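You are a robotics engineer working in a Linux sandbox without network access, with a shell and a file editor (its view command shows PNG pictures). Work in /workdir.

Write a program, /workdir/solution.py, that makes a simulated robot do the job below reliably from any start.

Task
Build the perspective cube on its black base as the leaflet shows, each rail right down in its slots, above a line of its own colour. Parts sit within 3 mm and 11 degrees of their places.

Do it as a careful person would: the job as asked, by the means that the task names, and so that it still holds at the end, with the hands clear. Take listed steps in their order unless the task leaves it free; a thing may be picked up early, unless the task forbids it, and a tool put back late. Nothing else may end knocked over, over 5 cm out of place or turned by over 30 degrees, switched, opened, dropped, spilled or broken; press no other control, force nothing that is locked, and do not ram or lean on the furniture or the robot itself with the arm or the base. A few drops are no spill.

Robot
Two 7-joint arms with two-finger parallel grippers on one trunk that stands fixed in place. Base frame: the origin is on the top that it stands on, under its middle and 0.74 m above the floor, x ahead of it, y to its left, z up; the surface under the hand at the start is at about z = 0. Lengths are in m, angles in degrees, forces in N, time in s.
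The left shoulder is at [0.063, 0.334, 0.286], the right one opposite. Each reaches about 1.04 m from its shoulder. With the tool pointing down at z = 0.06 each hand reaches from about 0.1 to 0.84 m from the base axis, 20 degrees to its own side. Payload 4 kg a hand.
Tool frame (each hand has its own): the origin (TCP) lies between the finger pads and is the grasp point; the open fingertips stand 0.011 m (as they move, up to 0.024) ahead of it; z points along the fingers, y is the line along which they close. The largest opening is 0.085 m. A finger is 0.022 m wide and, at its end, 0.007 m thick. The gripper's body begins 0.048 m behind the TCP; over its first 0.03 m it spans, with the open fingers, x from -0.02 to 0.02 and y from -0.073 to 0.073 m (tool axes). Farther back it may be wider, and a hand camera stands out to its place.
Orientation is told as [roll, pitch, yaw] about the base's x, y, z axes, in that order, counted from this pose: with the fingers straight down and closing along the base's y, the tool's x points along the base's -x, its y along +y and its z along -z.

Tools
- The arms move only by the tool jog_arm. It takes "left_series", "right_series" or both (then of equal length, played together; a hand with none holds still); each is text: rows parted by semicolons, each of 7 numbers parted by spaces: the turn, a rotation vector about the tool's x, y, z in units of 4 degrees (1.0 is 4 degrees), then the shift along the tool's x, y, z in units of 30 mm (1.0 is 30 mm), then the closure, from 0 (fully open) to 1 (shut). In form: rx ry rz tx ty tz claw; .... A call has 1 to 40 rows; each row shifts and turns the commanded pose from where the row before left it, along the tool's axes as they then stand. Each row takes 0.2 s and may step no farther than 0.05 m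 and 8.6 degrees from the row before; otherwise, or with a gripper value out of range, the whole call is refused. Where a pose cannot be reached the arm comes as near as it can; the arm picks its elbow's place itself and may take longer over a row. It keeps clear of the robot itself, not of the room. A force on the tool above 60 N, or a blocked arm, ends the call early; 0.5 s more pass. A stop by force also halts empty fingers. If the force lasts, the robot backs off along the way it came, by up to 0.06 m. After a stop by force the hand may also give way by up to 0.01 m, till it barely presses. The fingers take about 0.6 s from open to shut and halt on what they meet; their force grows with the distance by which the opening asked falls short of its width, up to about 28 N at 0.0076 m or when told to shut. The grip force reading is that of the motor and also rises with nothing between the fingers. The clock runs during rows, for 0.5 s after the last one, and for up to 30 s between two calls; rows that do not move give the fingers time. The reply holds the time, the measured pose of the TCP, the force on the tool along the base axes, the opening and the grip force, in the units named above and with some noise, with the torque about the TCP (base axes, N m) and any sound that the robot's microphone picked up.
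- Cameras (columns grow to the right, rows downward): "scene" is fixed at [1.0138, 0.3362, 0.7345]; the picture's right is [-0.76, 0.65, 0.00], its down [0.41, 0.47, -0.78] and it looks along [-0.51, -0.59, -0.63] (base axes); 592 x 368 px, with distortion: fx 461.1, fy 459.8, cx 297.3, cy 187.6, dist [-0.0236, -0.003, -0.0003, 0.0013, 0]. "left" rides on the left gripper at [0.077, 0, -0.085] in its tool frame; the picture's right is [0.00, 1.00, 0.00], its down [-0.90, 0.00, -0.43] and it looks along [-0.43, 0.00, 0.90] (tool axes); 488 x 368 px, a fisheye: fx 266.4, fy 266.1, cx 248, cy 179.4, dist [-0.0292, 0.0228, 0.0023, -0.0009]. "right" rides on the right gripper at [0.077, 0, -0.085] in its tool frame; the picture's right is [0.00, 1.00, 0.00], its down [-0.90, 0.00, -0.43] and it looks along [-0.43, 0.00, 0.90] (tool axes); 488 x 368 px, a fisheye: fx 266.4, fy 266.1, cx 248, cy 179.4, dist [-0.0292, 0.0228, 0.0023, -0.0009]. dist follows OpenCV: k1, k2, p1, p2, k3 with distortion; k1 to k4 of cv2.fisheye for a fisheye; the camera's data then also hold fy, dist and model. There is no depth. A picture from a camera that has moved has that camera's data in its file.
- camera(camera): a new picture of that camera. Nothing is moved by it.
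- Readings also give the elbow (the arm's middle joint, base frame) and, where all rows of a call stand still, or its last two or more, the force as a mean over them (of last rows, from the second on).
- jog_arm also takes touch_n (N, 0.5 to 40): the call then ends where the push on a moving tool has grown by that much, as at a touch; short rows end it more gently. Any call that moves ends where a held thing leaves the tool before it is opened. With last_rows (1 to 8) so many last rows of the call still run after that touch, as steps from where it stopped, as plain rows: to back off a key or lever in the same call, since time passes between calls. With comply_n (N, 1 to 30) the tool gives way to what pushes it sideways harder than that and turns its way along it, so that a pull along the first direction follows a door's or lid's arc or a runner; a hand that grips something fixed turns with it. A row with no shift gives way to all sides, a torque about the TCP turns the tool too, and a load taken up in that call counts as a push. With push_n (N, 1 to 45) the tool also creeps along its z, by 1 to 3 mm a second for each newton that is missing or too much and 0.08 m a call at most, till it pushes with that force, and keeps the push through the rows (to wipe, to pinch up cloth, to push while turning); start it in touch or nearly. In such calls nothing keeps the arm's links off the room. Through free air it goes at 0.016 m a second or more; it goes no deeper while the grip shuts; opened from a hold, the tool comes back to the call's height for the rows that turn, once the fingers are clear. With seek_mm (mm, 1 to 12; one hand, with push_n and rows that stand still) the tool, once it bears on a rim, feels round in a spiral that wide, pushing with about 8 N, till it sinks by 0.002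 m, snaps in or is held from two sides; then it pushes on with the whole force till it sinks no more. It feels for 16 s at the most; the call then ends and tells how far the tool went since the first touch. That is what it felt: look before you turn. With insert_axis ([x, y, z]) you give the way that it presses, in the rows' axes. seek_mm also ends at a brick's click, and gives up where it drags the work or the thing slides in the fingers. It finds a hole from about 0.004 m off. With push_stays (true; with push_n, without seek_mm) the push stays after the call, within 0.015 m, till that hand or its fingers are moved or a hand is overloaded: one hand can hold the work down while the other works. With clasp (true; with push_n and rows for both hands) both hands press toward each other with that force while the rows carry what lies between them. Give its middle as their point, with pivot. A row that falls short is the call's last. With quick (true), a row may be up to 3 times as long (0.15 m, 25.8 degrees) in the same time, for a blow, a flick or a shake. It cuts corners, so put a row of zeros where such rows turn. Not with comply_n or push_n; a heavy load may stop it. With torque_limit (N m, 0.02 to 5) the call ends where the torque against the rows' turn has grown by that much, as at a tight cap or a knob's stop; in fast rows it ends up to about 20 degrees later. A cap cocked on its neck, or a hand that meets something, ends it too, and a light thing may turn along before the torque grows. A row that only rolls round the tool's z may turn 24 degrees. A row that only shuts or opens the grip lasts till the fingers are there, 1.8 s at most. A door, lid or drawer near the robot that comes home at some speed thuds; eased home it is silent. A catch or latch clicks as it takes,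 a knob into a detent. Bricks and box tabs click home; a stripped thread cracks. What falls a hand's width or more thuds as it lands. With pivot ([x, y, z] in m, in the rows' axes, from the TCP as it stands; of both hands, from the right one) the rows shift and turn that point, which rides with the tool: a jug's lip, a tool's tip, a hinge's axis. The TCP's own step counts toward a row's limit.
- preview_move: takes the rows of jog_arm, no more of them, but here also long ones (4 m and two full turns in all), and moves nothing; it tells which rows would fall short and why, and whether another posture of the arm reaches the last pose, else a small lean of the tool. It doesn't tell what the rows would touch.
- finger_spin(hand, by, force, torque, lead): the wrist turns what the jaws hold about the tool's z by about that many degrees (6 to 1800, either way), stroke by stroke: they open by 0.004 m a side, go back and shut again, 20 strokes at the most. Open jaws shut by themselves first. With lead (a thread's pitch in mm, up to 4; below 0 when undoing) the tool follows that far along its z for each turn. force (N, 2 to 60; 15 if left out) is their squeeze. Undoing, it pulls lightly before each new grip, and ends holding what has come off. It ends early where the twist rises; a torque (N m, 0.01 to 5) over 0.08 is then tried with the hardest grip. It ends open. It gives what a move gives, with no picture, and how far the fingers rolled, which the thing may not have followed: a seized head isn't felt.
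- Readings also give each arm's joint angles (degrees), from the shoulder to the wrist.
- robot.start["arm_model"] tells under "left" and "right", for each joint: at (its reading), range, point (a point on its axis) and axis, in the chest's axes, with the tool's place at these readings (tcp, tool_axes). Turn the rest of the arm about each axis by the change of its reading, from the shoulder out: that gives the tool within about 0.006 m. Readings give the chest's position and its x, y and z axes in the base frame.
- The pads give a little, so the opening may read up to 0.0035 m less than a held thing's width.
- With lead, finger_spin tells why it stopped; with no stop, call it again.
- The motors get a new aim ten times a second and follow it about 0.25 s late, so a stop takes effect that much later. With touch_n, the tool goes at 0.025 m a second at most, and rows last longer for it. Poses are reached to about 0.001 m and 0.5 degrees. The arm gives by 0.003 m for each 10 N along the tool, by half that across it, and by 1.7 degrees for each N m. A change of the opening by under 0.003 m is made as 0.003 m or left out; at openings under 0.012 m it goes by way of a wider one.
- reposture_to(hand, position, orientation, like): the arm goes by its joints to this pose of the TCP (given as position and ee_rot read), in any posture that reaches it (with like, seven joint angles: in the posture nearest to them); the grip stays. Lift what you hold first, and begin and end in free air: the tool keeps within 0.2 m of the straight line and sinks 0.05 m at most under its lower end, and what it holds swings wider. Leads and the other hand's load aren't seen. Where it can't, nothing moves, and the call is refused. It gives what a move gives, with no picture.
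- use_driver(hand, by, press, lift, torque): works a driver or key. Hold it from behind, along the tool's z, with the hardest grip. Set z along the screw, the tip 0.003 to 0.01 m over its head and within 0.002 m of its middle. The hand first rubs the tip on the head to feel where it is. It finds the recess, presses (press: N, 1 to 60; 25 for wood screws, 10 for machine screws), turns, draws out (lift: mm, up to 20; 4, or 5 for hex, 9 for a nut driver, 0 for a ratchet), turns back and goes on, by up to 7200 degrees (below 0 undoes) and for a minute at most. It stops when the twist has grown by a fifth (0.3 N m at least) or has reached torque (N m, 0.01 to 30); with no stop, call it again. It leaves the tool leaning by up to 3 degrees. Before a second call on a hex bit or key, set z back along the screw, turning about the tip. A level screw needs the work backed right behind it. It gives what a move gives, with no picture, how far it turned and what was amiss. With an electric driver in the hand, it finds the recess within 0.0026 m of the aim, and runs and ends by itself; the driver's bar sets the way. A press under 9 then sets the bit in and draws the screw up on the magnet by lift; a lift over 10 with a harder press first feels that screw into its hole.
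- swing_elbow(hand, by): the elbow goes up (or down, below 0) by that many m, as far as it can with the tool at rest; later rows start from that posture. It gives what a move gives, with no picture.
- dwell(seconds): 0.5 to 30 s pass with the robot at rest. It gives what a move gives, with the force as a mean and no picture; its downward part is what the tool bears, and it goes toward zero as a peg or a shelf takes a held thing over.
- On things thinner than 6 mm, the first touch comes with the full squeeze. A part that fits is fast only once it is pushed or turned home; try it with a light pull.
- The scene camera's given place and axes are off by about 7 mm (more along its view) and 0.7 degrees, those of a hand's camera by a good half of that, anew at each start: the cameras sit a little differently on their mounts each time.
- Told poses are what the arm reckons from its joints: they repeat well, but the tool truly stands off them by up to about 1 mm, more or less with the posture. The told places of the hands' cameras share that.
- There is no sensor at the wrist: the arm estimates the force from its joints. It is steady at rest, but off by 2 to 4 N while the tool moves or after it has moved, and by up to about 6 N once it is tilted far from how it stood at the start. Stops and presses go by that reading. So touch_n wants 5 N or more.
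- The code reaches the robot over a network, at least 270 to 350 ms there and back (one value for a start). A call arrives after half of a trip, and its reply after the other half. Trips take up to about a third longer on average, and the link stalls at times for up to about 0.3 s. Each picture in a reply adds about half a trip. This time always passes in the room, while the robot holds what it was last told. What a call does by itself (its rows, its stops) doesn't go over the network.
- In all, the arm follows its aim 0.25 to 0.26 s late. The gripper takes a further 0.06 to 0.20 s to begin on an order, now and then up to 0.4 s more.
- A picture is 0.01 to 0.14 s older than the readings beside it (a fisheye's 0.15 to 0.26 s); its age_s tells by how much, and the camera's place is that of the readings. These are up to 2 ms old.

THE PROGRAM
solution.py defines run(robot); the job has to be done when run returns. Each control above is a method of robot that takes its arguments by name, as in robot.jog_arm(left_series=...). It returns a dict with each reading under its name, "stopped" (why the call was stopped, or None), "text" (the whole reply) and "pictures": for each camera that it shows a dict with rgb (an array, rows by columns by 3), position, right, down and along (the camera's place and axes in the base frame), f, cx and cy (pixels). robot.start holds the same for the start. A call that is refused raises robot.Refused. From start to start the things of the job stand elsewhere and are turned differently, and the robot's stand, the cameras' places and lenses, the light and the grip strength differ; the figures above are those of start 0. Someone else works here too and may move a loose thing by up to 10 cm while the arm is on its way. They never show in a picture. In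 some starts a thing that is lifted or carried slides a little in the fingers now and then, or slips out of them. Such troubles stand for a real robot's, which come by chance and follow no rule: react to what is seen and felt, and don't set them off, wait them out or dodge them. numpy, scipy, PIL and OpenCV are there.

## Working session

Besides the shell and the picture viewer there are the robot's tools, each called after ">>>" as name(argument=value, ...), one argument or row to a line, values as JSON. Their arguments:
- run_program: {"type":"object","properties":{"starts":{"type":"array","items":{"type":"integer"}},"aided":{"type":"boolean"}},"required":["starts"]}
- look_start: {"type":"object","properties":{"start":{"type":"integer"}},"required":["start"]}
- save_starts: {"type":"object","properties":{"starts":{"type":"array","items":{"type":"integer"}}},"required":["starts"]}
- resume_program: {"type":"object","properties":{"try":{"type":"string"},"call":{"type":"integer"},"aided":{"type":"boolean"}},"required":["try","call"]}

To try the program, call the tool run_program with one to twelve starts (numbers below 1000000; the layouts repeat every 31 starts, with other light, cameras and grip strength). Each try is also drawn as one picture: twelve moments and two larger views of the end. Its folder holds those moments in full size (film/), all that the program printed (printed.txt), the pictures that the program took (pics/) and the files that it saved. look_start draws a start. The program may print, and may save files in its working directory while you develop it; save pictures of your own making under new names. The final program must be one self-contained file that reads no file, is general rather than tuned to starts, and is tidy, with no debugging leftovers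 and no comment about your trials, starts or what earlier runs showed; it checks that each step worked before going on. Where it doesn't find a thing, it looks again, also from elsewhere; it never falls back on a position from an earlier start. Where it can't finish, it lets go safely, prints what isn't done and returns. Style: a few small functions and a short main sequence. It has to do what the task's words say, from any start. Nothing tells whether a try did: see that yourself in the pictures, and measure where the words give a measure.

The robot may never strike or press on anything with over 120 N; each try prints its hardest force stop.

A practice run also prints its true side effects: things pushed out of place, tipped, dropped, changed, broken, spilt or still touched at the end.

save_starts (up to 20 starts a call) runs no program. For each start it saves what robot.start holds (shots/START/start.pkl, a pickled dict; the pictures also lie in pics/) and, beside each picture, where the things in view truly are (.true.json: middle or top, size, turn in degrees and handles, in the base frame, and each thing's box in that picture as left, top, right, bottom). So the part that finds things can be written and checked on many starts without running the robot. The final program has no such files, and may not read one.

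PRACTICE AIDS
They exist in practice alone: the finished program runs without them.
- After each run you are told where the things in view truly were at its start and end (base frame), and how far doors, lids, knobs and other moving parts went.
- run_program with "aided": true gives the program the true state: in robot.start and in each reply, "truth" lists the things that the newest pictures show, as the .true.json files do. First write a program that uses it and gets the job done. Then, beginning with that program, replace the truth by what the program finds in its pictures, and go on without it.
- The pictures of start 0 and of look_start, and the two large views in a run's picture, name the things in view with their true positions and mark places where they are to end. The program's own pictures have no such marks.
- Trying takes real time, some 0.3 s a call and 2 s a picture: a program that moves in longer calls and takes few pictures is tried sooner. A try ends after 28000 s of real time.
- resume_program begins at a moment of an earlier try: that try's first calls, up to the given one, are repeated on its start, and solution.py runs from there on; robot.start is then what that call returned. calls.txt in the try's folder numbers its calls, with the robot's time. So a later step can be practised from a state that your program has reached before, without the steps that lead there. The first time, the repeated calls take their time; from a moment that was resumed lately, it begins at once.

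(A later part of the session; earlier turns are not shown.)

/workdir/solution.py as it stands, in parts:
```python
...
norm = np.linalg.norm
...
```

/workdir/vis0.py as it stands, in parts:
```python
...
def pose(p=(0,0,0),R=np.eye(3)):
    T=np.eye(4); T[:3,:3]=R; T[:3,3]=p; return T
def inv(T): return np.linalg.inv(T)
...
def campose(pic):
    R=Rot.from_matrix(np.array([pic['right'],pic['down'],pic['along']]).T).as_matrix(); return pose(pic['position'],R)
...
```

>>> run_program(
  starts=[3,5,7,10,12,13,15,19,26,27,29,30],
  aided=true,
)

```text
start 3: the program ran to its end; ended at 52 s after 32 calls; force stops 0; side effects: none; picture: runs/006_start3/film.png
truly, at the start (base frame, m): corner block middle [0.556, -0.685, 0.029], turned -53.0 degrees; corner block middle [0.435, -0.691, 0.029], turned 176.0 degrees; corner block middle [0.356, -0.708, 0.029], turned -67.0 degrees; corner block middle [0.211, -0.69, 0.02], turned -47.0 degrees; corner block middle [0.592, 0.069, 0.026], turned -163.0 degrees; corner block middle [0.455, 0.048, 0.029], turned -86.0 degrees; corner block middle [0.519, 0.035, 0.029], turned 29.0 degrees; corner block middle [0.228, 0.029, 0.026], turned -102.0 degrees; red rail middle [0.545, -0.552, 0.018], turned -89.0 degrees; red rail middle [0.49, -0.552, 0.018], turned -92.0 degrees; red rail middle [0.435, -0.552, 0.018], turned -88.0 degrees; red rail middle [0.38, -0.552, 0.018], turned -91.0 degrees; green rail middle [0.545, -0.082, 0.018], turned -89.0 degrees; green rail middle [0.49, -0.082, 0.018], turned -92.0 degrees; green rail middle [0.435, -0.082, 0.018], turned -88.0 degrees; green rail middle [0.38, -0.082, 0.018], turned -91.0 degrees
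truly, at the end (base frame, m): corner block middle [0.556, -0.685, 0.029], turned -53.0 degrees; corner block middle [0.435, -0.691, 0.029], turned 176.0 degrees; corner block middle [0.356, -0.708, 0.029], turned -67.0 degrees; corner block middle [0.211, -0.69, 0.02], turned -47.0 degrees; corner block middle [0.592, 0.069, 0.026], turned -163.0 degrees; corner block middle [0.455, 0.048, 0.029], turned -86.0 degrees; corner block middle [0.519, 0.035, 0.029], turned 29.0 degrees; corner block middle [0.228, 0.029, 0.026], turned -102.0 degrees; red rail middle [0.545, -0.552, 0.018], turned -89.0 degrees; red rail middle [0.49, -0.552, 0.018], turned -92.0 degrees; red rail middle [0.435, -0.552, 0.018], turned -88.0 degrees; red rail middle [0.38, -0.552, 0.018], turned -91.0 degrees; green rail middle [0.545, -0.082, 0.018], turned -89.0 degrees; green rail middle [0.49, -0.082, 0.018], turned -92.0 degrees; green rail middle [0.435, -0.082, 0.018], turned -88.0 degrees; green rail middle [0.38, -0.082, 0.018], turned -91.0 degrees

start 5: the program ran to its end; ended at 53 s after 32 calls; force stops 0; side effects: none; picture: runs/006_start5/film.png
truly, at the start (base frame, m): corner block middle [0.575, -0.704, 0.029], turned 0.0 degrees; corner block middle [0.463, -0.698, 0.029], turned 5.0 degrees; corner block middle [0.406, -0.707, 0.029], turned -3.0 degrees; corner block middle [0.255, -0.696, 0.029], turned 141.0 degrees; corner block middle [0.54, 0.073, 0.029], turned 68.0 degrees; corner block middle [0.455, 0.048, 0.029], turned -86.0 degrees; corner block middle [0.343, 0.06, 0.029], turned 30.0 degrees; corner block middle [0.369, 0.175, 0.02], turned 114.0 degrees; red rail middle [0.545, -0.552, 0.018], turned -89.0 degrees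; red rail middle [0.49, -0.552, 0.018], turned -92.0 degrees; red rail middle [0.435, -0.552, 0.018], turned -88.0 degrees; red rail middle [0.343, -0.542, 0.018], turned -92.0 degrees; green rail middle [0.545, -0.082, 0.018], turned -89.0 degrees; green rail middle [0.49, -0.082, 0.018], turned -92.0 degrees; green rail middle [0.435, -0.082, 0.018], turned -88.0 degrees; green rail middle [0.38, -0.082, 0.018], turned -91.0 degrees
truly, at the end (base frame, m): corner block middle [0.575, -0.704, 0.029], turned 0.0 degrees; corner block middle [0.463, -0.698, 0.029], turned 5.0 degrees; corner block middle [0.406, -0.707, 0.029], turned -3.0 degrees; corner block middle [0.255, -0.696, 0.029], turned 141.0 degrees; corner block middle [0.54, 0.073, 0.029], turned 68.0 degrees; corner block middle [0.455, 0.048, 0.029], turned -86.0 degrees; corner block middle [0.343, 0.06, 0.029], turned 30.0 degrees; corner block middle [0.369, 0.175, 0.02], turned 114.0 degrees; red rail middle [0.545, -0.552, 0.018], turned -89.0 degrees; red rail middle [0.49, -0.552, 0.018], turned -92.0 degrees; red rail middle [0.435, -0.552, 0.018], turned -88.0 degrees; red rail middle [0.343, -0.542, 0.018], turned -92.0 degrees; green rail middle [0.545, -0.082, 0.018], turned -89.0 degrees; green rail middle [0.49, -0.082, 0.018], turned -92.0 degrees; green rail middle [0.435, -0.082, 0.018], turned -88.0 degrees; green rail middle [0.38, -0.082, 0.018], turned -91.0 degrees

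start 7: the program ran to its end; ended at 52 s after 32 calls; force stops 0; side effects: none; picture: runs/006_start7/film.png
truly, at the start (base frame, m): corner block middle [0.468, -0.699, 0.029], turned 92.0 degrees; corner block middle [0.407, -0.66, 0.029], turned 2.0 degrees; corner block middle [0.275, -0.682, 0.029], turned 93.0 degrees; corner block middle [0.201, -0.697, 0.029], turned 146.0 degrees; corner block middle [0.435, 0.048, 0.029], turned -2.0 degrees; corner block middle [0.34, 0.063, 0.029], turned -107.0 degrees; corner block middle [0.275, 0.048, 0.029], turned -175.0 degrees; corner block middle [0.175, 0.06, 0.029], turned 134.0 degrees; red rail middle [0.445, -0.552, 0.018], turned -89.0 degrees; red rail middle [0.39, -0.552, 0.018], turned -92.0 degrees; red rail middle [0.335, -0.552, 0.018], turned -88.0 degrees; red rail middle [0.242, -0.547, 0.018], turned 96.0 degrees; green rail middle [0.445, -0.082, 0.018], turned -89.0 degrees; green rail middle [0.39, -0.082, 0.018], turned -92.0 degrees; green rail middle [0.335, -0.082, 0.018], turned -88.0 degrees; green rail middle [0.28, -0.082, 0.018], turned -91.0 degrees
truly, at the end (base frame, m): corner block middle [0.468, -0.699, 0.029], turned 92.0 degrees; corner block middle [0.407, -0.66, 0.029], turned 2.0 degrees; corner block middle [0.275, -0.682, 0.029], turned 93.0 degrees; corner block middle [0.201, -0.697, 0.029], turned 146.0 degrees; corner block middle [0.435, 0.048, 0.029], turned -2.0 degrees; corner block middle [0.34, 0.063, 0.029], turned -107.0 degrees; corner block middle [0.275, 0.048, 0.029], turned -175.0 degrees; corner block middle [0.175, 0.06, 0.029], turned 134.0 degrees; red rail middle [0.445, -0.552, 0.018], turned -89.0 degrees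; red rail middle [0.39, -0.552, 0.018], turned -92.0 degrees; red rail middle [0.335, -0.552, 0.018], turned -88.0 degrees; red rail middle [0.242, -0.547, 0.018], turned 96.0 degrees; green rail middle [0.445, -0.082, 0.018], turned -89.0 degrees; green rail middle [0.39, -0.082, 0.018], turned -92.0 degrees; green rail middle [0.335, -0.082, 0.018], turned -88.0 degrees; green rail middle [0.28, -0.082, 0.018], turned -91.0 degrees

start 10: the program ran to its end; ended at 54 s after 32 calls; force stops 0; side effects: none; picture: runs/006_start10/film.png
truly, at the start (base frame, m): corner block middle [0.435, -0.682, 0.029], turned -90.0 degrees; corner block middle [0.37, -0.678, 0.029], turned -154.0 degrees; corner block middle [0.281, -0.709, 0.029], turned 91.0 degrees; corner block middle [0.195, -0.682, 0.029], turned 174.0 degrees; corner block middle [0.435, 0.048, 0.029], turned -2.0 degrees; corner block middle [0.355, 0.048, 0.029], turned -86.0 degrees; corner block middle [0.279, 0.072, 0.029], turned 131.0 degrees; corner block middle [0.132, -0.084, 0.028], turned -138.0 degrees; red rail middle [0.445, -0.552, 0.018], turned -89.0 degrees; red rail middle [0.39, -0.552, 0.018], turned -92.0 degrees; red rail middle [0.335, -0.552, 0.018], turned -88.0 degrees; red rail middle [0.28, -0.552, 0.018], turned -91.0 degrees; green rail middle [0.445, -0.082, 0.018], turned -89.0 degrees; green rail middle [0.39, -0.082, 0.018], turned -92.0 degrees; green rail middle [0.335, -0.082, 0.018], turned -88.0 degrees; green rail middle [0.28, -0.082, 0.018], turned -91.0 degrees
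truly, at the end (base frame, m): corner block middle [0.435, -0.682, 0.029], turned -90.0 degrees; corner block middle [0.37, -0.678, 0.029], turned -154.0 degrees; corner block middle [0.281, -0.709, 0.029], turned 91.0 degrees; corner block middle [0.195, -0.682, 0.029], turned 174.0 degrees; corner block middle [0.435, 0.048, 0.029], turned -2.0 degrees; corner block middle [0.355, 0.048, 0.029], turned -86.0 degrees; corner block middle [0.279, 0.072, 0.029], turned 131.0 degrees; corner block middle [0.132, -0.084, 0.028], turned -138.0 degrees; red rail middle [0.445, -0.552, 0.018], turned -89.0 degrees; red rail middle [0.39, -0.552, 0.018], turned -92.0 degrees; red rail middle [0.335, -0.552, 0.018], turned -88.0 degrees; red rail middle [0.28, -0.552, 0.018], turned -91.0 degrees; green rail middle [0.445, -0.082, 0.018], turned -89.0 degrees; green rail middle [0.39, -0.082, 0.018], turned -92.0 degrees; green rail middle [0.335, -0.082, 0.018], turned -88.0 degrees; green rail middle [0.28, -0.082, 0.018], turned -91.0 degrees

start 12: the program ran to its end; ended at 53 s after 32 calls; force stops 0; side effects: none; picture: runs/006_start12/film.png
truly, at the start (base frame, m): corner block middle [0.535, -0.682, 0.029], turned -90.0 degrees; corner block middle [0.43, -0.666, 0.029], turned 5.0 degrees; corner block middle [0.375, -0.682, 0.029], turned 93.0 degrees; corner block middle [0.257, -0.688, 0.029], turned 62.0 degrees; corner block middle [0.519, 0.066, 0.029], turned -26.0 degrees; corner block middle [0.317, 0.059, 0.029], turned 82.0 degrees; corner block middle [0.375, 0.048, 0.029], turned -175.0 degrees; corner block middle [0.227, -0.084, 0.026], turned 115.0 degrees; red rail middle [0.545, -0.552, 0.018], turned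 -89.0 degrees; red rail middle [0.49, -0.552, 0.018], turned -92.0 degrees; red rail middle [0.435, -0.552, 0.018], turned -88.0 degrees; red rail middle [0.38, -0.552, 0.018], turned -91.0 degrees; green rail middle [0.545, -0.082, 0.018], turned -89.0 degrees; green rail middle [0.49, -0.082, 0.018], turned -92.0 degrees; green rail middle [0.435, -0.082, 0.018], turned -88.0 degrees; green rail middle [0.38, -0.082, 0.018], turned -91.0 degrees
truly, at the end (base frame, m): corner block middle [0.535, -0.682, 0.029], turned -90.0 degrees; corner block middle [0.43, -0.666, 0.029], turned 5.0 degrees; corner block middle [0.375, -0.682, 0.029], turned 93.0 degrees; corner block middle [0.257, -0.688, 0.029], turned 62.0 degrees; corner block middle [0.519, 0.066, 0.029], turned -26.0 degrees; corner block middle [0.317, 0.059, 0.029], turned 82.0 degrees; corner block middle [0.375, 0.048, 0.029], turned -175.0 degrees; corner block middle [0.227, -0.084, 0.026], turned 115.0 degrees; red rail middle [0.545, -0.552, 0.018], turned -89.0 degrees; red rail middle [0.49, -0.552, 0.018], turned -92.0 degrees; red rail middle [0.435, -0.552, 0.018], turned -88.0 degrees; red rail middle [0.38, -0.552, 0.018], turned -91.0 degrees; green rail middle [0.545, -0.082, 0.018], turned -89.0 degrees; green rail middle [0.49, -0.082, 0.018], turned -92.0 degrees; green rail middle [0.435, -0.082, 0.018], turned -88.0 degrees; green rail middle [0.38, -0.082, 0.018], turned -91.0 degrees

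start 13: the program ran to its end; ended at 52 s after 32 calls; force stops 0; side effects: none; picture: runs/006_start13/film.png
truly, at the start (base frame, m): corner block middle [0.3, -0.701, 0.029], turned 102.0 degrees; corner block middle [0.453, -0.71, 0.029], turned 88.0 degrees; corner block middle [0.395, -0.675, 0.029], turned -2.0 degrees; corner block middle [0.209, -0.68, 0.02], turned 72.0 degrees; corner block middle [0.575, 0.054, 0.029], turned -80.0 degrees; corner block middle [0.455, 0.048, 0.029], turned -86.0 degrees; corner block middle [0.332, 0.077, 0.029], turned 103.0 degrees; corner block middle [0.269, 0.013, 0.029], turned 71.0 degrees; red rail middle [0.545, -0.552, 0.018], turned -89.0 degrees; red rail middle [0.49, -0.552, 0.018], turned -92.0 degrees; red rail middle [0.435, -0.552, 0.018], turned -88.0 degrees; red rail middle [0.38, -0.552, 0.018], turned -91.0 degrees; green rail middle [0.545, -0.082, 0.018], turned -89.0 degrees; green rail middle [0.49, -0.082, 0.018], turned -92.0 degrees; green rail middle [0.435, -0.082, 0.018], turned -88.0 degrees; green rail middle [0.38, -0.082, 0.018], turned -91.0 degrees
truly, at the end (base frame, m): corner block middle [0.3, -0.701, 0.029], turned 102.0 degrees; corner block middle [0.453, -0.71, 0.029], turned 88.0 degrees; corner block middle [0.395, -0.675, 0.029], turned -2.0 degrees; corner block middle [0.209, -0.68, 0.02], turned 72.0 degrees; corner block middle [0.575, 0.054, 0.029], turned -80.0 degrees; corner block middle [0.455, 0.048, 0.029], turned -86.0 degrees; corner block middle [0.332, 0.077, 0.029], turned 103.0 degrees; corner block middle [0.269, 0.013, 0.029], turned 71.0 degrees; red rail middle [0.545, -0.552, 0.018], turned -89.0 degrees;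 red rail middle [0.49, -0.552, 0.018], turned -92.0 degrees; red rail middle [0.435, -0.552, 0.018], turned -88.0 degrees; red rail middle [0.38, -0.552, 0.018], turned -91.0 degrees; green rail middle [0.545, -0.082, 0.018], turned -89.0 degrees; green rail middle [0.49, -0.082, 0.018], turned -92.0 degrees; green rail middle [0.435, -0.082, 0.018], turned -88.0 degrees; green rail middle [0.38, -0.082, 0.018], turned -91.0 degrees

start 15: the program crashed; ended at 2 s after 1 calls; force stops 0; side effects: none; picture: runs/006_start15/film.png
truly, at the start (base frame, m): corner block middle [0.421, -0.66, 0.029], turned 96.0 degrees; corner block middle [0.355, -0.682, 0.029], turned 5.0 degrees; corner block middle [0.291, -0.699, 0.029], turned -92.0 degrees; corner block middle [0.215, -0.694, 0.029], turned 16.0 degrees; corner block middle [0.435, 0.048, 0.029], turned -2.0 degrees; corner block middle [0.354, 0.067, 0.029], turned -66.0 degrees; corner block middle [0.275, 0.048, 0.029], turned -175.0 degrees; corner block middle [0.277, 0.189, 0.02], turned -155.0 degrees; red rail middle [0.445, -0.552, 0.018], turned -89.0 degrees; red rail middle [0.39, -0.552, 0.018], turned -92.0 degrees; red rail middle [0.335, -0.552, 0.018], turned -88.0 degrees; red rail middle [0.28, -0.552, 0.018], turned -91.0 degrees; green rail middle [0.445, -0.082, 0.018], turned -89.0 degrees; green rail middle [0.39, -0.082, 0.018], turned -92.0 degrees; green rail middle [0.335, -0.082, 0.018], turned -88.0 degrees; green rail middle [0.28, -0.082, 0.018], turned -91.0 degrees
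truly, at the end (base frame, m): corner block middle [0.421, -0.66, 0.029], turned 96.0 degrees; corner block middle [0.355, -0.682, 0.029], turned 5.0 degrees; corner block middle [0.291, -0.699, 0.029], turned -92.0 degrees; corner block middle [0.215, -0.694, 0.029], turned 16.0 degrees; corner block middle [0.435, 0.048, 0.029], turned -2.0 degrees; corner block middle [0.354, 0.067, 0.029], turned -66.0 degrees; corner block middle [0.275, 0.048, 0.029], turned -175.0 degrees; corner block middle [0.277, 0.189, 0.02], turned -155.0 degrees; red rail middle [0.445, -0.552, 0.018], turned -89.0 degrees; red rail middle [0.39, -0.552, 0.018], turned -92.0 degrees; red rail middle [0.335, -0.552, 0.018], turned -88.0 degrees; red rail middle [0.28, -0.552, 0.018], turned -91.0 degrees; green rail middle [0.445, -0.082, 0.018], turned -89.0 degrees; green rail middle [0.39, -0.082, 0.018], turned -92.0 degrees; green rail middle [0.335, -0.082, 0.018], turned -88.0 degrees; green rail middle [0.28, -0.082, 0.018], turned -91.0 degrees
Traceback (most recent call last):
  File "solution.py", line 137, in run
    l.move(shift(z=0.4-l.pose[2,3])@l.pose,l.from_polar(15,0.36,0.4,60))
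    ~~~~~~^^^^^^^^^^^^^^^^^^^^^^^^^^^^^^^^^^^^^^^^^^^^^^^^^^^^^^^^^^^^^^
  File "solution.py", line 125, in move
    raise Setback("the arm did not get there: %s" % self.stopped)
<run_path>.Setback: the arm did not get there: None

start 19: the program ran to its end; ended at 52 s after 32 calls; force stops 0; side effects: none; picture: runs/006_start19/film.png
truly, at the start (base frame, m): corner block middle [0.596, -0.672, 0.026], turned -21.0 degrees; corner block middle [0.512, -0.666, 0.029], turned -119.0 degrees; corner block middle [0.229, -0.708, 0.026], turned -86.0 degrees; corner block middle [0.295, -0.682, 0.029], turned 174.0 degrees; corner block middle [0.479, 0.067, 0.029], turned 98.0 degrees; corner block middle [0.408, 0.049, 0.029], turned 110.0 degrees; corner block middle [0.342, 0.048, 0.029], turned -20.0 degrees; corner block middle [0.264, 0.079, 0.029], turned 92.0 degrees; red rail middle [0.545, -0.552, 0.018], turned -89.0 degrees; red rail middle [0.49, -0.552, 0.018], turned -92.0 degrees; red rail middle [0.435, -0.552, 0.018], turned -88.0 degrees; red rail middle [0.38, -0.552, 0.018], turned -91.0 degrees; green rail middle [0.545, -0.082, 0.018], turned -89.0 degrees; green rail middle [0.49, -0.082, 0.018], turned -92.0 degrees; green rail middle [0.435, -0.082, 0.018], turned -88.0 degrees; green rail middle [0.38, -0.082, 0.018], turned -91.0 degrees
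truly, at the end (base frame, m): corner block middle [0.596, -0.672, 0.026], turned -21.0 degrees; corner block middle [0.512, -0.666, 0.029], turned -119.0 degrees; corner block middle [0.229, -0.708, 0.026], turned -86.0 degrees; corner block middle [0.295, -0.682, 0.029], turned 174.0 degrees; corner block middle [0.479, 0.067, 0.029], turned 98.0 degrees; corner block middle [0.408, 0.049, 0.029], turned 110.0 degrees; corner block middle [0.342, 0.048, 0.029], turned -20.0 degrees; corner block middle [0.264, 0.079, 0.029], turned 92.0 degrees; red rail middle [0.545, -0.552, 0.018], turned -89.0 degrees; red rail middle [0.49, -0.552, 0.018], turned -92.0 degrees; red rail middle [0.435, -0.552, 0.018], turned -88.0 degrees; red rail middle [0.38, -0.552, 0.018], turned -91.0 degrees; green rail middle [0.545, -0.082, 0.018], turned -89.0 degrees; green rail middle [0.49, -0.082, 0.018], turned -92.0 degrees; green rail middle [0.435, -0.082, 0.018], turned -88.0 degrees; green rail middle [0.38, -0.082, 0.018], turned -91.0 degrees

start 26: the program crashed; ended at 2 s after 1 calls; force stops 0; side effects: none; picture: runs/006_start26/film.png
truly, at the start (base frame, m): corner block middle [0.591, -0.701, 0.027], turned 125.0 degrees; corner block middle [0.455, -0.682, 0.029], turned 5.0 degrees; corner block middle [0.358, -0.704, 0.029], turned 135.0 degrees; corner block middle [0.225, -0.689, 0.025], turned 87.0 degrees; corner block middle [0.58, 0.045, 0.029], turned 6.0 degrees; corner block middle [0.455, 0.048, 0.029], turned -86.0 degrees; corner block middle [0.375, 0.048, 0.029], turned -175.0 degrees; corner block middle [0.215, 0.008, 0.025], turned 158.0 degrees; red rail middle [0.545, -0.552, 0.018], turned -89.0 degrees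; red rail middle [0.49, -0.552, 0.018], turned -92.0 degrees; red rail middle [0.435, -0.552, 0.018], turned -88.0 degrees; red rail middle [0.38, -0.552, 0.018], turned -91.0 degrees; green rail middle [0.545, -0.082, 0.018], turned -89.0 degrees; green rail middle [0.49, -0.082, 0.018], turned -92.0 degrees; green rail middle [0.435, -0.082, 0.018], turned -88.0 degrees; green rail middle [0.38, -0.082, 0.018], turned -91.0 degrees
truly, at the end (base frame, m): corner block middle [0.591, -0.701, 0.027], turned 125.0 degrees; corner block middle [0.455, -0.682, 0.029], turned 5.0 degrees; corner block middle [0.358, -0.704, 0.029], turned 135.0 degrees; corner block middle [0.225, -0.689, 0.025], turned 87.0 degrees; corner block middle [0.58, 0.045, 0.029], turned 6.0 degrees; corner block middle [0.455, 0.048, 0.029], turned -86.0 degrees; corner block middle [0.375, 0.048, 0.029], turned -175.0 degrees; corner block middle [0.215, 0.008, 0.025], turned 158.0 degrees; red rail middle [0.545, -0.552, 0.018], turned -89.0 degrees; red rail middle [0.49, -0.552, 0.018], turned -92.0 degrees; red rail middle [0.435, -0.552, 0.018], turned -88.0 degrees; red rail middle [0.38, -0.552, 0.018], turned -91.0 degrees; green rail middle [0.545, -0.082, 0.018], turned -89.0 degrees; green rail middle [0.49, -0.082, 0.018], turned -92.0 degrees; green rail middle [0.435, -0.082, 0.018], turned -88.0 degrees; green rail middle [0.38, -0.082, 0.018], turned -91.0 degrees
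Traceback (most recent call last):
  File "solution.py", line 137, in run
    l.move(shift(z=0.4-l.pose[2,3])@l.pose,l.from_polar(15,0.36,0.4,60))
    ~~~~~~^^^^^^^^^^^^^^^^^^^^^^^^^^^^^^^^^^^^^^^^^^^^^^^^^^^^^^^^^^^^^^
  File "solution.py", line 125, in move
    raise Setback("the arm did not get there: %s" % self.stopped)
<run_path>.Setback: the arm did not get there: None

start 27: the program ran to its end; ended at 54 s after 32 calls; force stops 0; side effects: none; picture: runs/006_start27/film.png
truly, at the start (base frame, m): corner block middle [0.467, -0.677, 0.029], turned 6.0 degrees; corner block middle [0.34, -0.666, 0.029], turned 81.0 degrees; corner block middle [0.275, -0.682, 0.029], turned 93.0 degrees; corner block middle [0.117, -0.69, 0.025], turned 44.0 degrees; corner block middle [0.409, 0.065, 0.029], turned -119.0 degrees; corner block middle [0.341, 0.052, 0.029], turned -174.0 degrees; corner block middle [0.264, 0.073, 0.029], turned -29.0 degrees; corner block middle [0.142, -0.058, 0.029], turned 163.0 degrees; red rail middle [0.445, -0.552, 0.018], turned -89.0 degrees; red rail middle [0.39, -0.552, 0.018], turned -92.0 degrees; red rail middle [0.335, -0.552, 0.018], turned -88.0 degrees; red rail middle [0.28, -0.552, 0.018], turned -91.0 degrees; green rail middle [0.445, -0.082, 0.018], turned -89.0 degrees; green rail middle [0.39, -0.082, 0.018], turned -92.0 degrees; green rail middle [0.335, -0.082, 0.018], turned -88.0 degrees; green rail middle [0.28, -0.082, 0.018], turned -91.0 degrees
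truly, at the end (base frame, m): corner block middle [0.467, -0.677, 0.029], turned 6.0 degrees; corner block middle [0.34, -0.666, 0.029], turned 81.0 degrees; corner block middle [0.275, -0.682, 0.029], turned 93.0 degrees; corner block middle [0.117, -0.69, 0.025], turned 44.0 degrees; corner block middle [0.409, 0.065, 0.029], turned -119.0 degrees; corner block middle [0.341, 0.052, 0.029], turned -174.0 degrees; corner block middle [0.264, 0.073, 0.029], turned -29.0 degrees; corner block middle [0.142, -0.058, 0.029], turned 163.0 degrees; red rail middle [0.445, -0.552, 0.018], turned -89.0 degrees; red rail middle [0.39, -0.552, 0.018], turned -92.0 degrees; red rail middle [0.335, -0.552, 0.018], turned -88.0 degrees; red rail middle [0.28, -0.552, 0.018], turned -91.0 degrees; green rail middle [0.445, -0.082, 0.018], turned -89.0 degrees; green rail middle [0.39, -0.082, 0.018], turned -92.0 degrees; green rail middle [0.335, -0.082, 0.018], turned -88.0 degrees; green rail middle [0.28, -0.082, 0.018], turned -91.0 degrees

start 29: the program ran to its end; ended at 51 s after 32 calls; force stops 0; side effects: none; picture: runs/006_start29/film.png
truly, at the start (base frame, m): corner block middle [0.539, -0.703, 0.029], turned 51.0 degrees; corner block middle [0.453, -0.705, 0.029], turned 63.0 degrees; corner block middle [0.362, -0.671, 0.029], turned -162.0 degrees; corner block middle [0.222, -0.693, 0.025], turned -75.0 degrees; corner block middle [0.59, 0.07, 0.027], turned 157.0 degrees; corner block middle [0.312, 0.064, 0.029], turned 162.0 degrees; corner block middle [0.386, 0.066, 0.029], turned -113.0 degrees; corner block middle [0.218, -0.027, 0.024], turned -6.0 degrees; red rail middle [0.545, -0.552, 0.018], turned -89.0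 degrees; red rail middle [0.49, -0.552, 0.018], turned -92.0 degrees; red rail middle [0.435, -0.552, 0.018], turned -88.0 degrees; red rail middle [0.38, -0.552, 0.018], turned -91.0 degrees; green rail middle [0.545, -0.082, 0.018], turned -89.0 degrees; green rail middle [0.49, -0.082, 0.018], turned -92.0 degrees; green rail middle [0.435, -0.082, 0.018], turned -88.0 degrees; green rail middle [0.38, -0.082, 0.018], turned -91.0 degrees
truly, at the end (base frame, m): corner block middle [0.539, -0.703, 0.029], turned 51.0 degrees; corner block middle [0.453, -0.705, 0.029], turned 63.0 degrees; corner block middle [0.362, -0.671, 0.029], turned -162.0 degrees; corner block middle [0.222, -0.693, 0.025], turned -75.0 degrees; corner block middle [0.59, 0.07, 0.027], turned 157.0 degrees; corner block middle [0.312, 0.064, 0.029], turned 162.0 degrees; corner block middle [0.386, 0.066, 0.029], turned -113.0 degrees; corner block middle [0.218, -0.027, 0.024], turned -6.0 degrees; red rail middle [0.545, -0.552, 0.018], turned -89.0 degrees; red rail middle [0.49, -0.552, 0.018], turned -92.0 degrees; red rail middle [0.435, -0.552, 0.018], turned -88.0 degrees; red rail middle [0.38, -0.552, 0.018], turned -91.0 degrees; green rail middle [0.545, -0.082, 0.018], turned -89.0 degrees; green rail middle [0.49, -0.082, 0.018], turned -92.0 degrees; green rail middle [0.435, -0.082, 0.018], turned -88.0 degrees; green rail middle [0.38, -0.082, 0.018], turned -91.0 degrees

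start 30: the program ran to its end; ended at 50 s after 32 calls; force stops 0; side effects: none; picture: runs/006_start30/film.png
truly, at the start (base frame, m): corner block middle [0.535, -0.682, 0.029], turned -90.0 degrees; corner block middle [0.435, -0.683, 0.029], turned -70.0 degrees; corner block middle [0.336, -0.706, 0.029], turned 64.0 degrees; corner block middle [0.213, -0.695, 0.024], turned -165.0 degrees; corner block middle [0.537, 0.067, 0.029], turned -123.0 degrees; corner block middle [0.455, 0.048, 0.029], turned -86.0 degrees; corner block middle [0.353, 0.08, 0.029], turned -92.0 degrees; corner block middle [0.23, -0.019, 0.027], turned -4.0 degrees; red rail middle [0.545, -0.552, 0.018], turned -89.0 degrees; red rail middle [0.49, -0.552, 0.018], turned -92.0 degrees; red rail middle [0.435, -0.552, 0.018], turned -88.0 degrees; red rail middle [0.38, -0.552, 0.018], turned -91.0 degrees; green rail middle [0.545, -0.082, 0.018], turned -89.0 degrees; green rail middle [0.49, -0.082, 0.018], turned -92.0 degrees; green rail middle [0.435, -0.082, 0.018], turned -88.0 degrees; green rail middle [0.38, -0.082, 0.018], turned -91.0 degrees
truly, at the end (base frame, m): corner block middle [0.535, -0.682, 0.029], turned -90.0 degrees; corner block middle [0.435, -0.683, 0.029], turned -70.0 degrees; corner block middle [0.336, -0.706, 0.029], turned 64.0 degrees; corner block middle [0.213, -0.695, 0.024], turned -165.0 degrees; corner block middle [0.537, 0.067, 0.029], turned -123.0 degrees; corner block middle [0.455, 0.048, 0.029], turned -86.0 degrees; corner block middle [0.353, 0.08, 0.029], turned -92.0 degrees; corner block middle [0.23, -0.019, 0.027], turned -4.0 degrees; red rail middle [0.545, -0.552, 0.018], turned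 -89.0 degrees; red rail middle [0.49, -0.552, 0.018], turned -92.0 degrees; red rail middle [0.435, -0.552, 0.018], turned -88.0 degrees; red rail middle [0.38, -0.552, 0.018], turned -91.0 degrees; green rail middle [0.545, -0.082, 0.018], turned -89.0 degrees; green rail middle [0.49, -0.082, 0.018], turned -92.0 degrees; green rail middle [0.435, -0.082, 0.018], turned -88.0 degrees; green rail middle [0.38, -0.082, 0.018], turned -91.0 degrees
```

```bash
cd /workdir
cat > t3.py <<'EOF'
from vis0 import *
import glob
MT=pose((.0764,.0001,-.0849),np.array([[0,-.90255,-.43058],[1,0,0],[0,-.43058,.90255]]))
D=[];tiles=[]
for f in sorted(glob.glob('runs/006_*/log.pkl')):
    log,st=pickle.load(open(f,'rb'))
    D.append([np.linalg.norm((campose(p)@inv(MT))[:3,3]-T[:3,3])*1e3 for n,p,T,t in log])
    tiles.append([log[i][1]['rgb'] for i in (0,4,5,9)])
print(np.round(D,1))
cv2.imwrite('v/a.png',cv2.resize(np.vstack([np.hstack(t) for t in tiles[::2]])[...,::-1],None,fx=.85,fy=.85,interpolation=cv2.INTER_AREA))
EOF
python3 t3.py
```

```text
[[0.3 0.6 0.6 0.6 0.7 0.4 0.9 0.4 0.5 0.2 0.5 0.2 0.2 0.2 0.3]
 [0.4 0.4 0.4 0.5 0.2 0.3 0.3 0.7 0.8 1.  0.4 0.5 0.7 0.5 0.4]
 [0.5 0.7 0.5 0.6 0.7 0.  0.7 0.4 0.5 0.6 0.2 0.2 0.3 0.3 0.4]
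 [0.3 0.7 1.6 0.6 0.4 0.5 0.5 0.3 0.4 0.4 0.5 0.3 0.2 0.2 0.4]
 [0.4 0.3 0.4 0.3 0.5 0.4 0.4 0.8 0.4 0.2 0.7 0.3 0.3 0.2 0.2]
 [0.6 0.4 0.6 0.6 0.3 0.4 0.5 0.5 0.6 0.3 0.6 0.2 0.2 0.5 0.5]
 [0.2 0.4 0.6 0.6 0.4 0.6 0.8 0.3 0.9 0.5 0.2 0.1 0.3 0.5 0.4]
 [0.3 0.8 0.7 0.3 0.5 0.3 0.5 0.3 0.4 0.4 0.2 0.1 0.6 0.3 0.4]
 [0.4 0.4 0.5 0.4 0.6 0.6 0.5 0.8 0.5 1.1 0.4 0.3 0.3 0.1 0.1]
 [0.5 0.9 0.2 0.5 0.4 0.5 0.8 1.1 0.6 0.7 0.6 0.5 0.2 0.3 1.1]]
```

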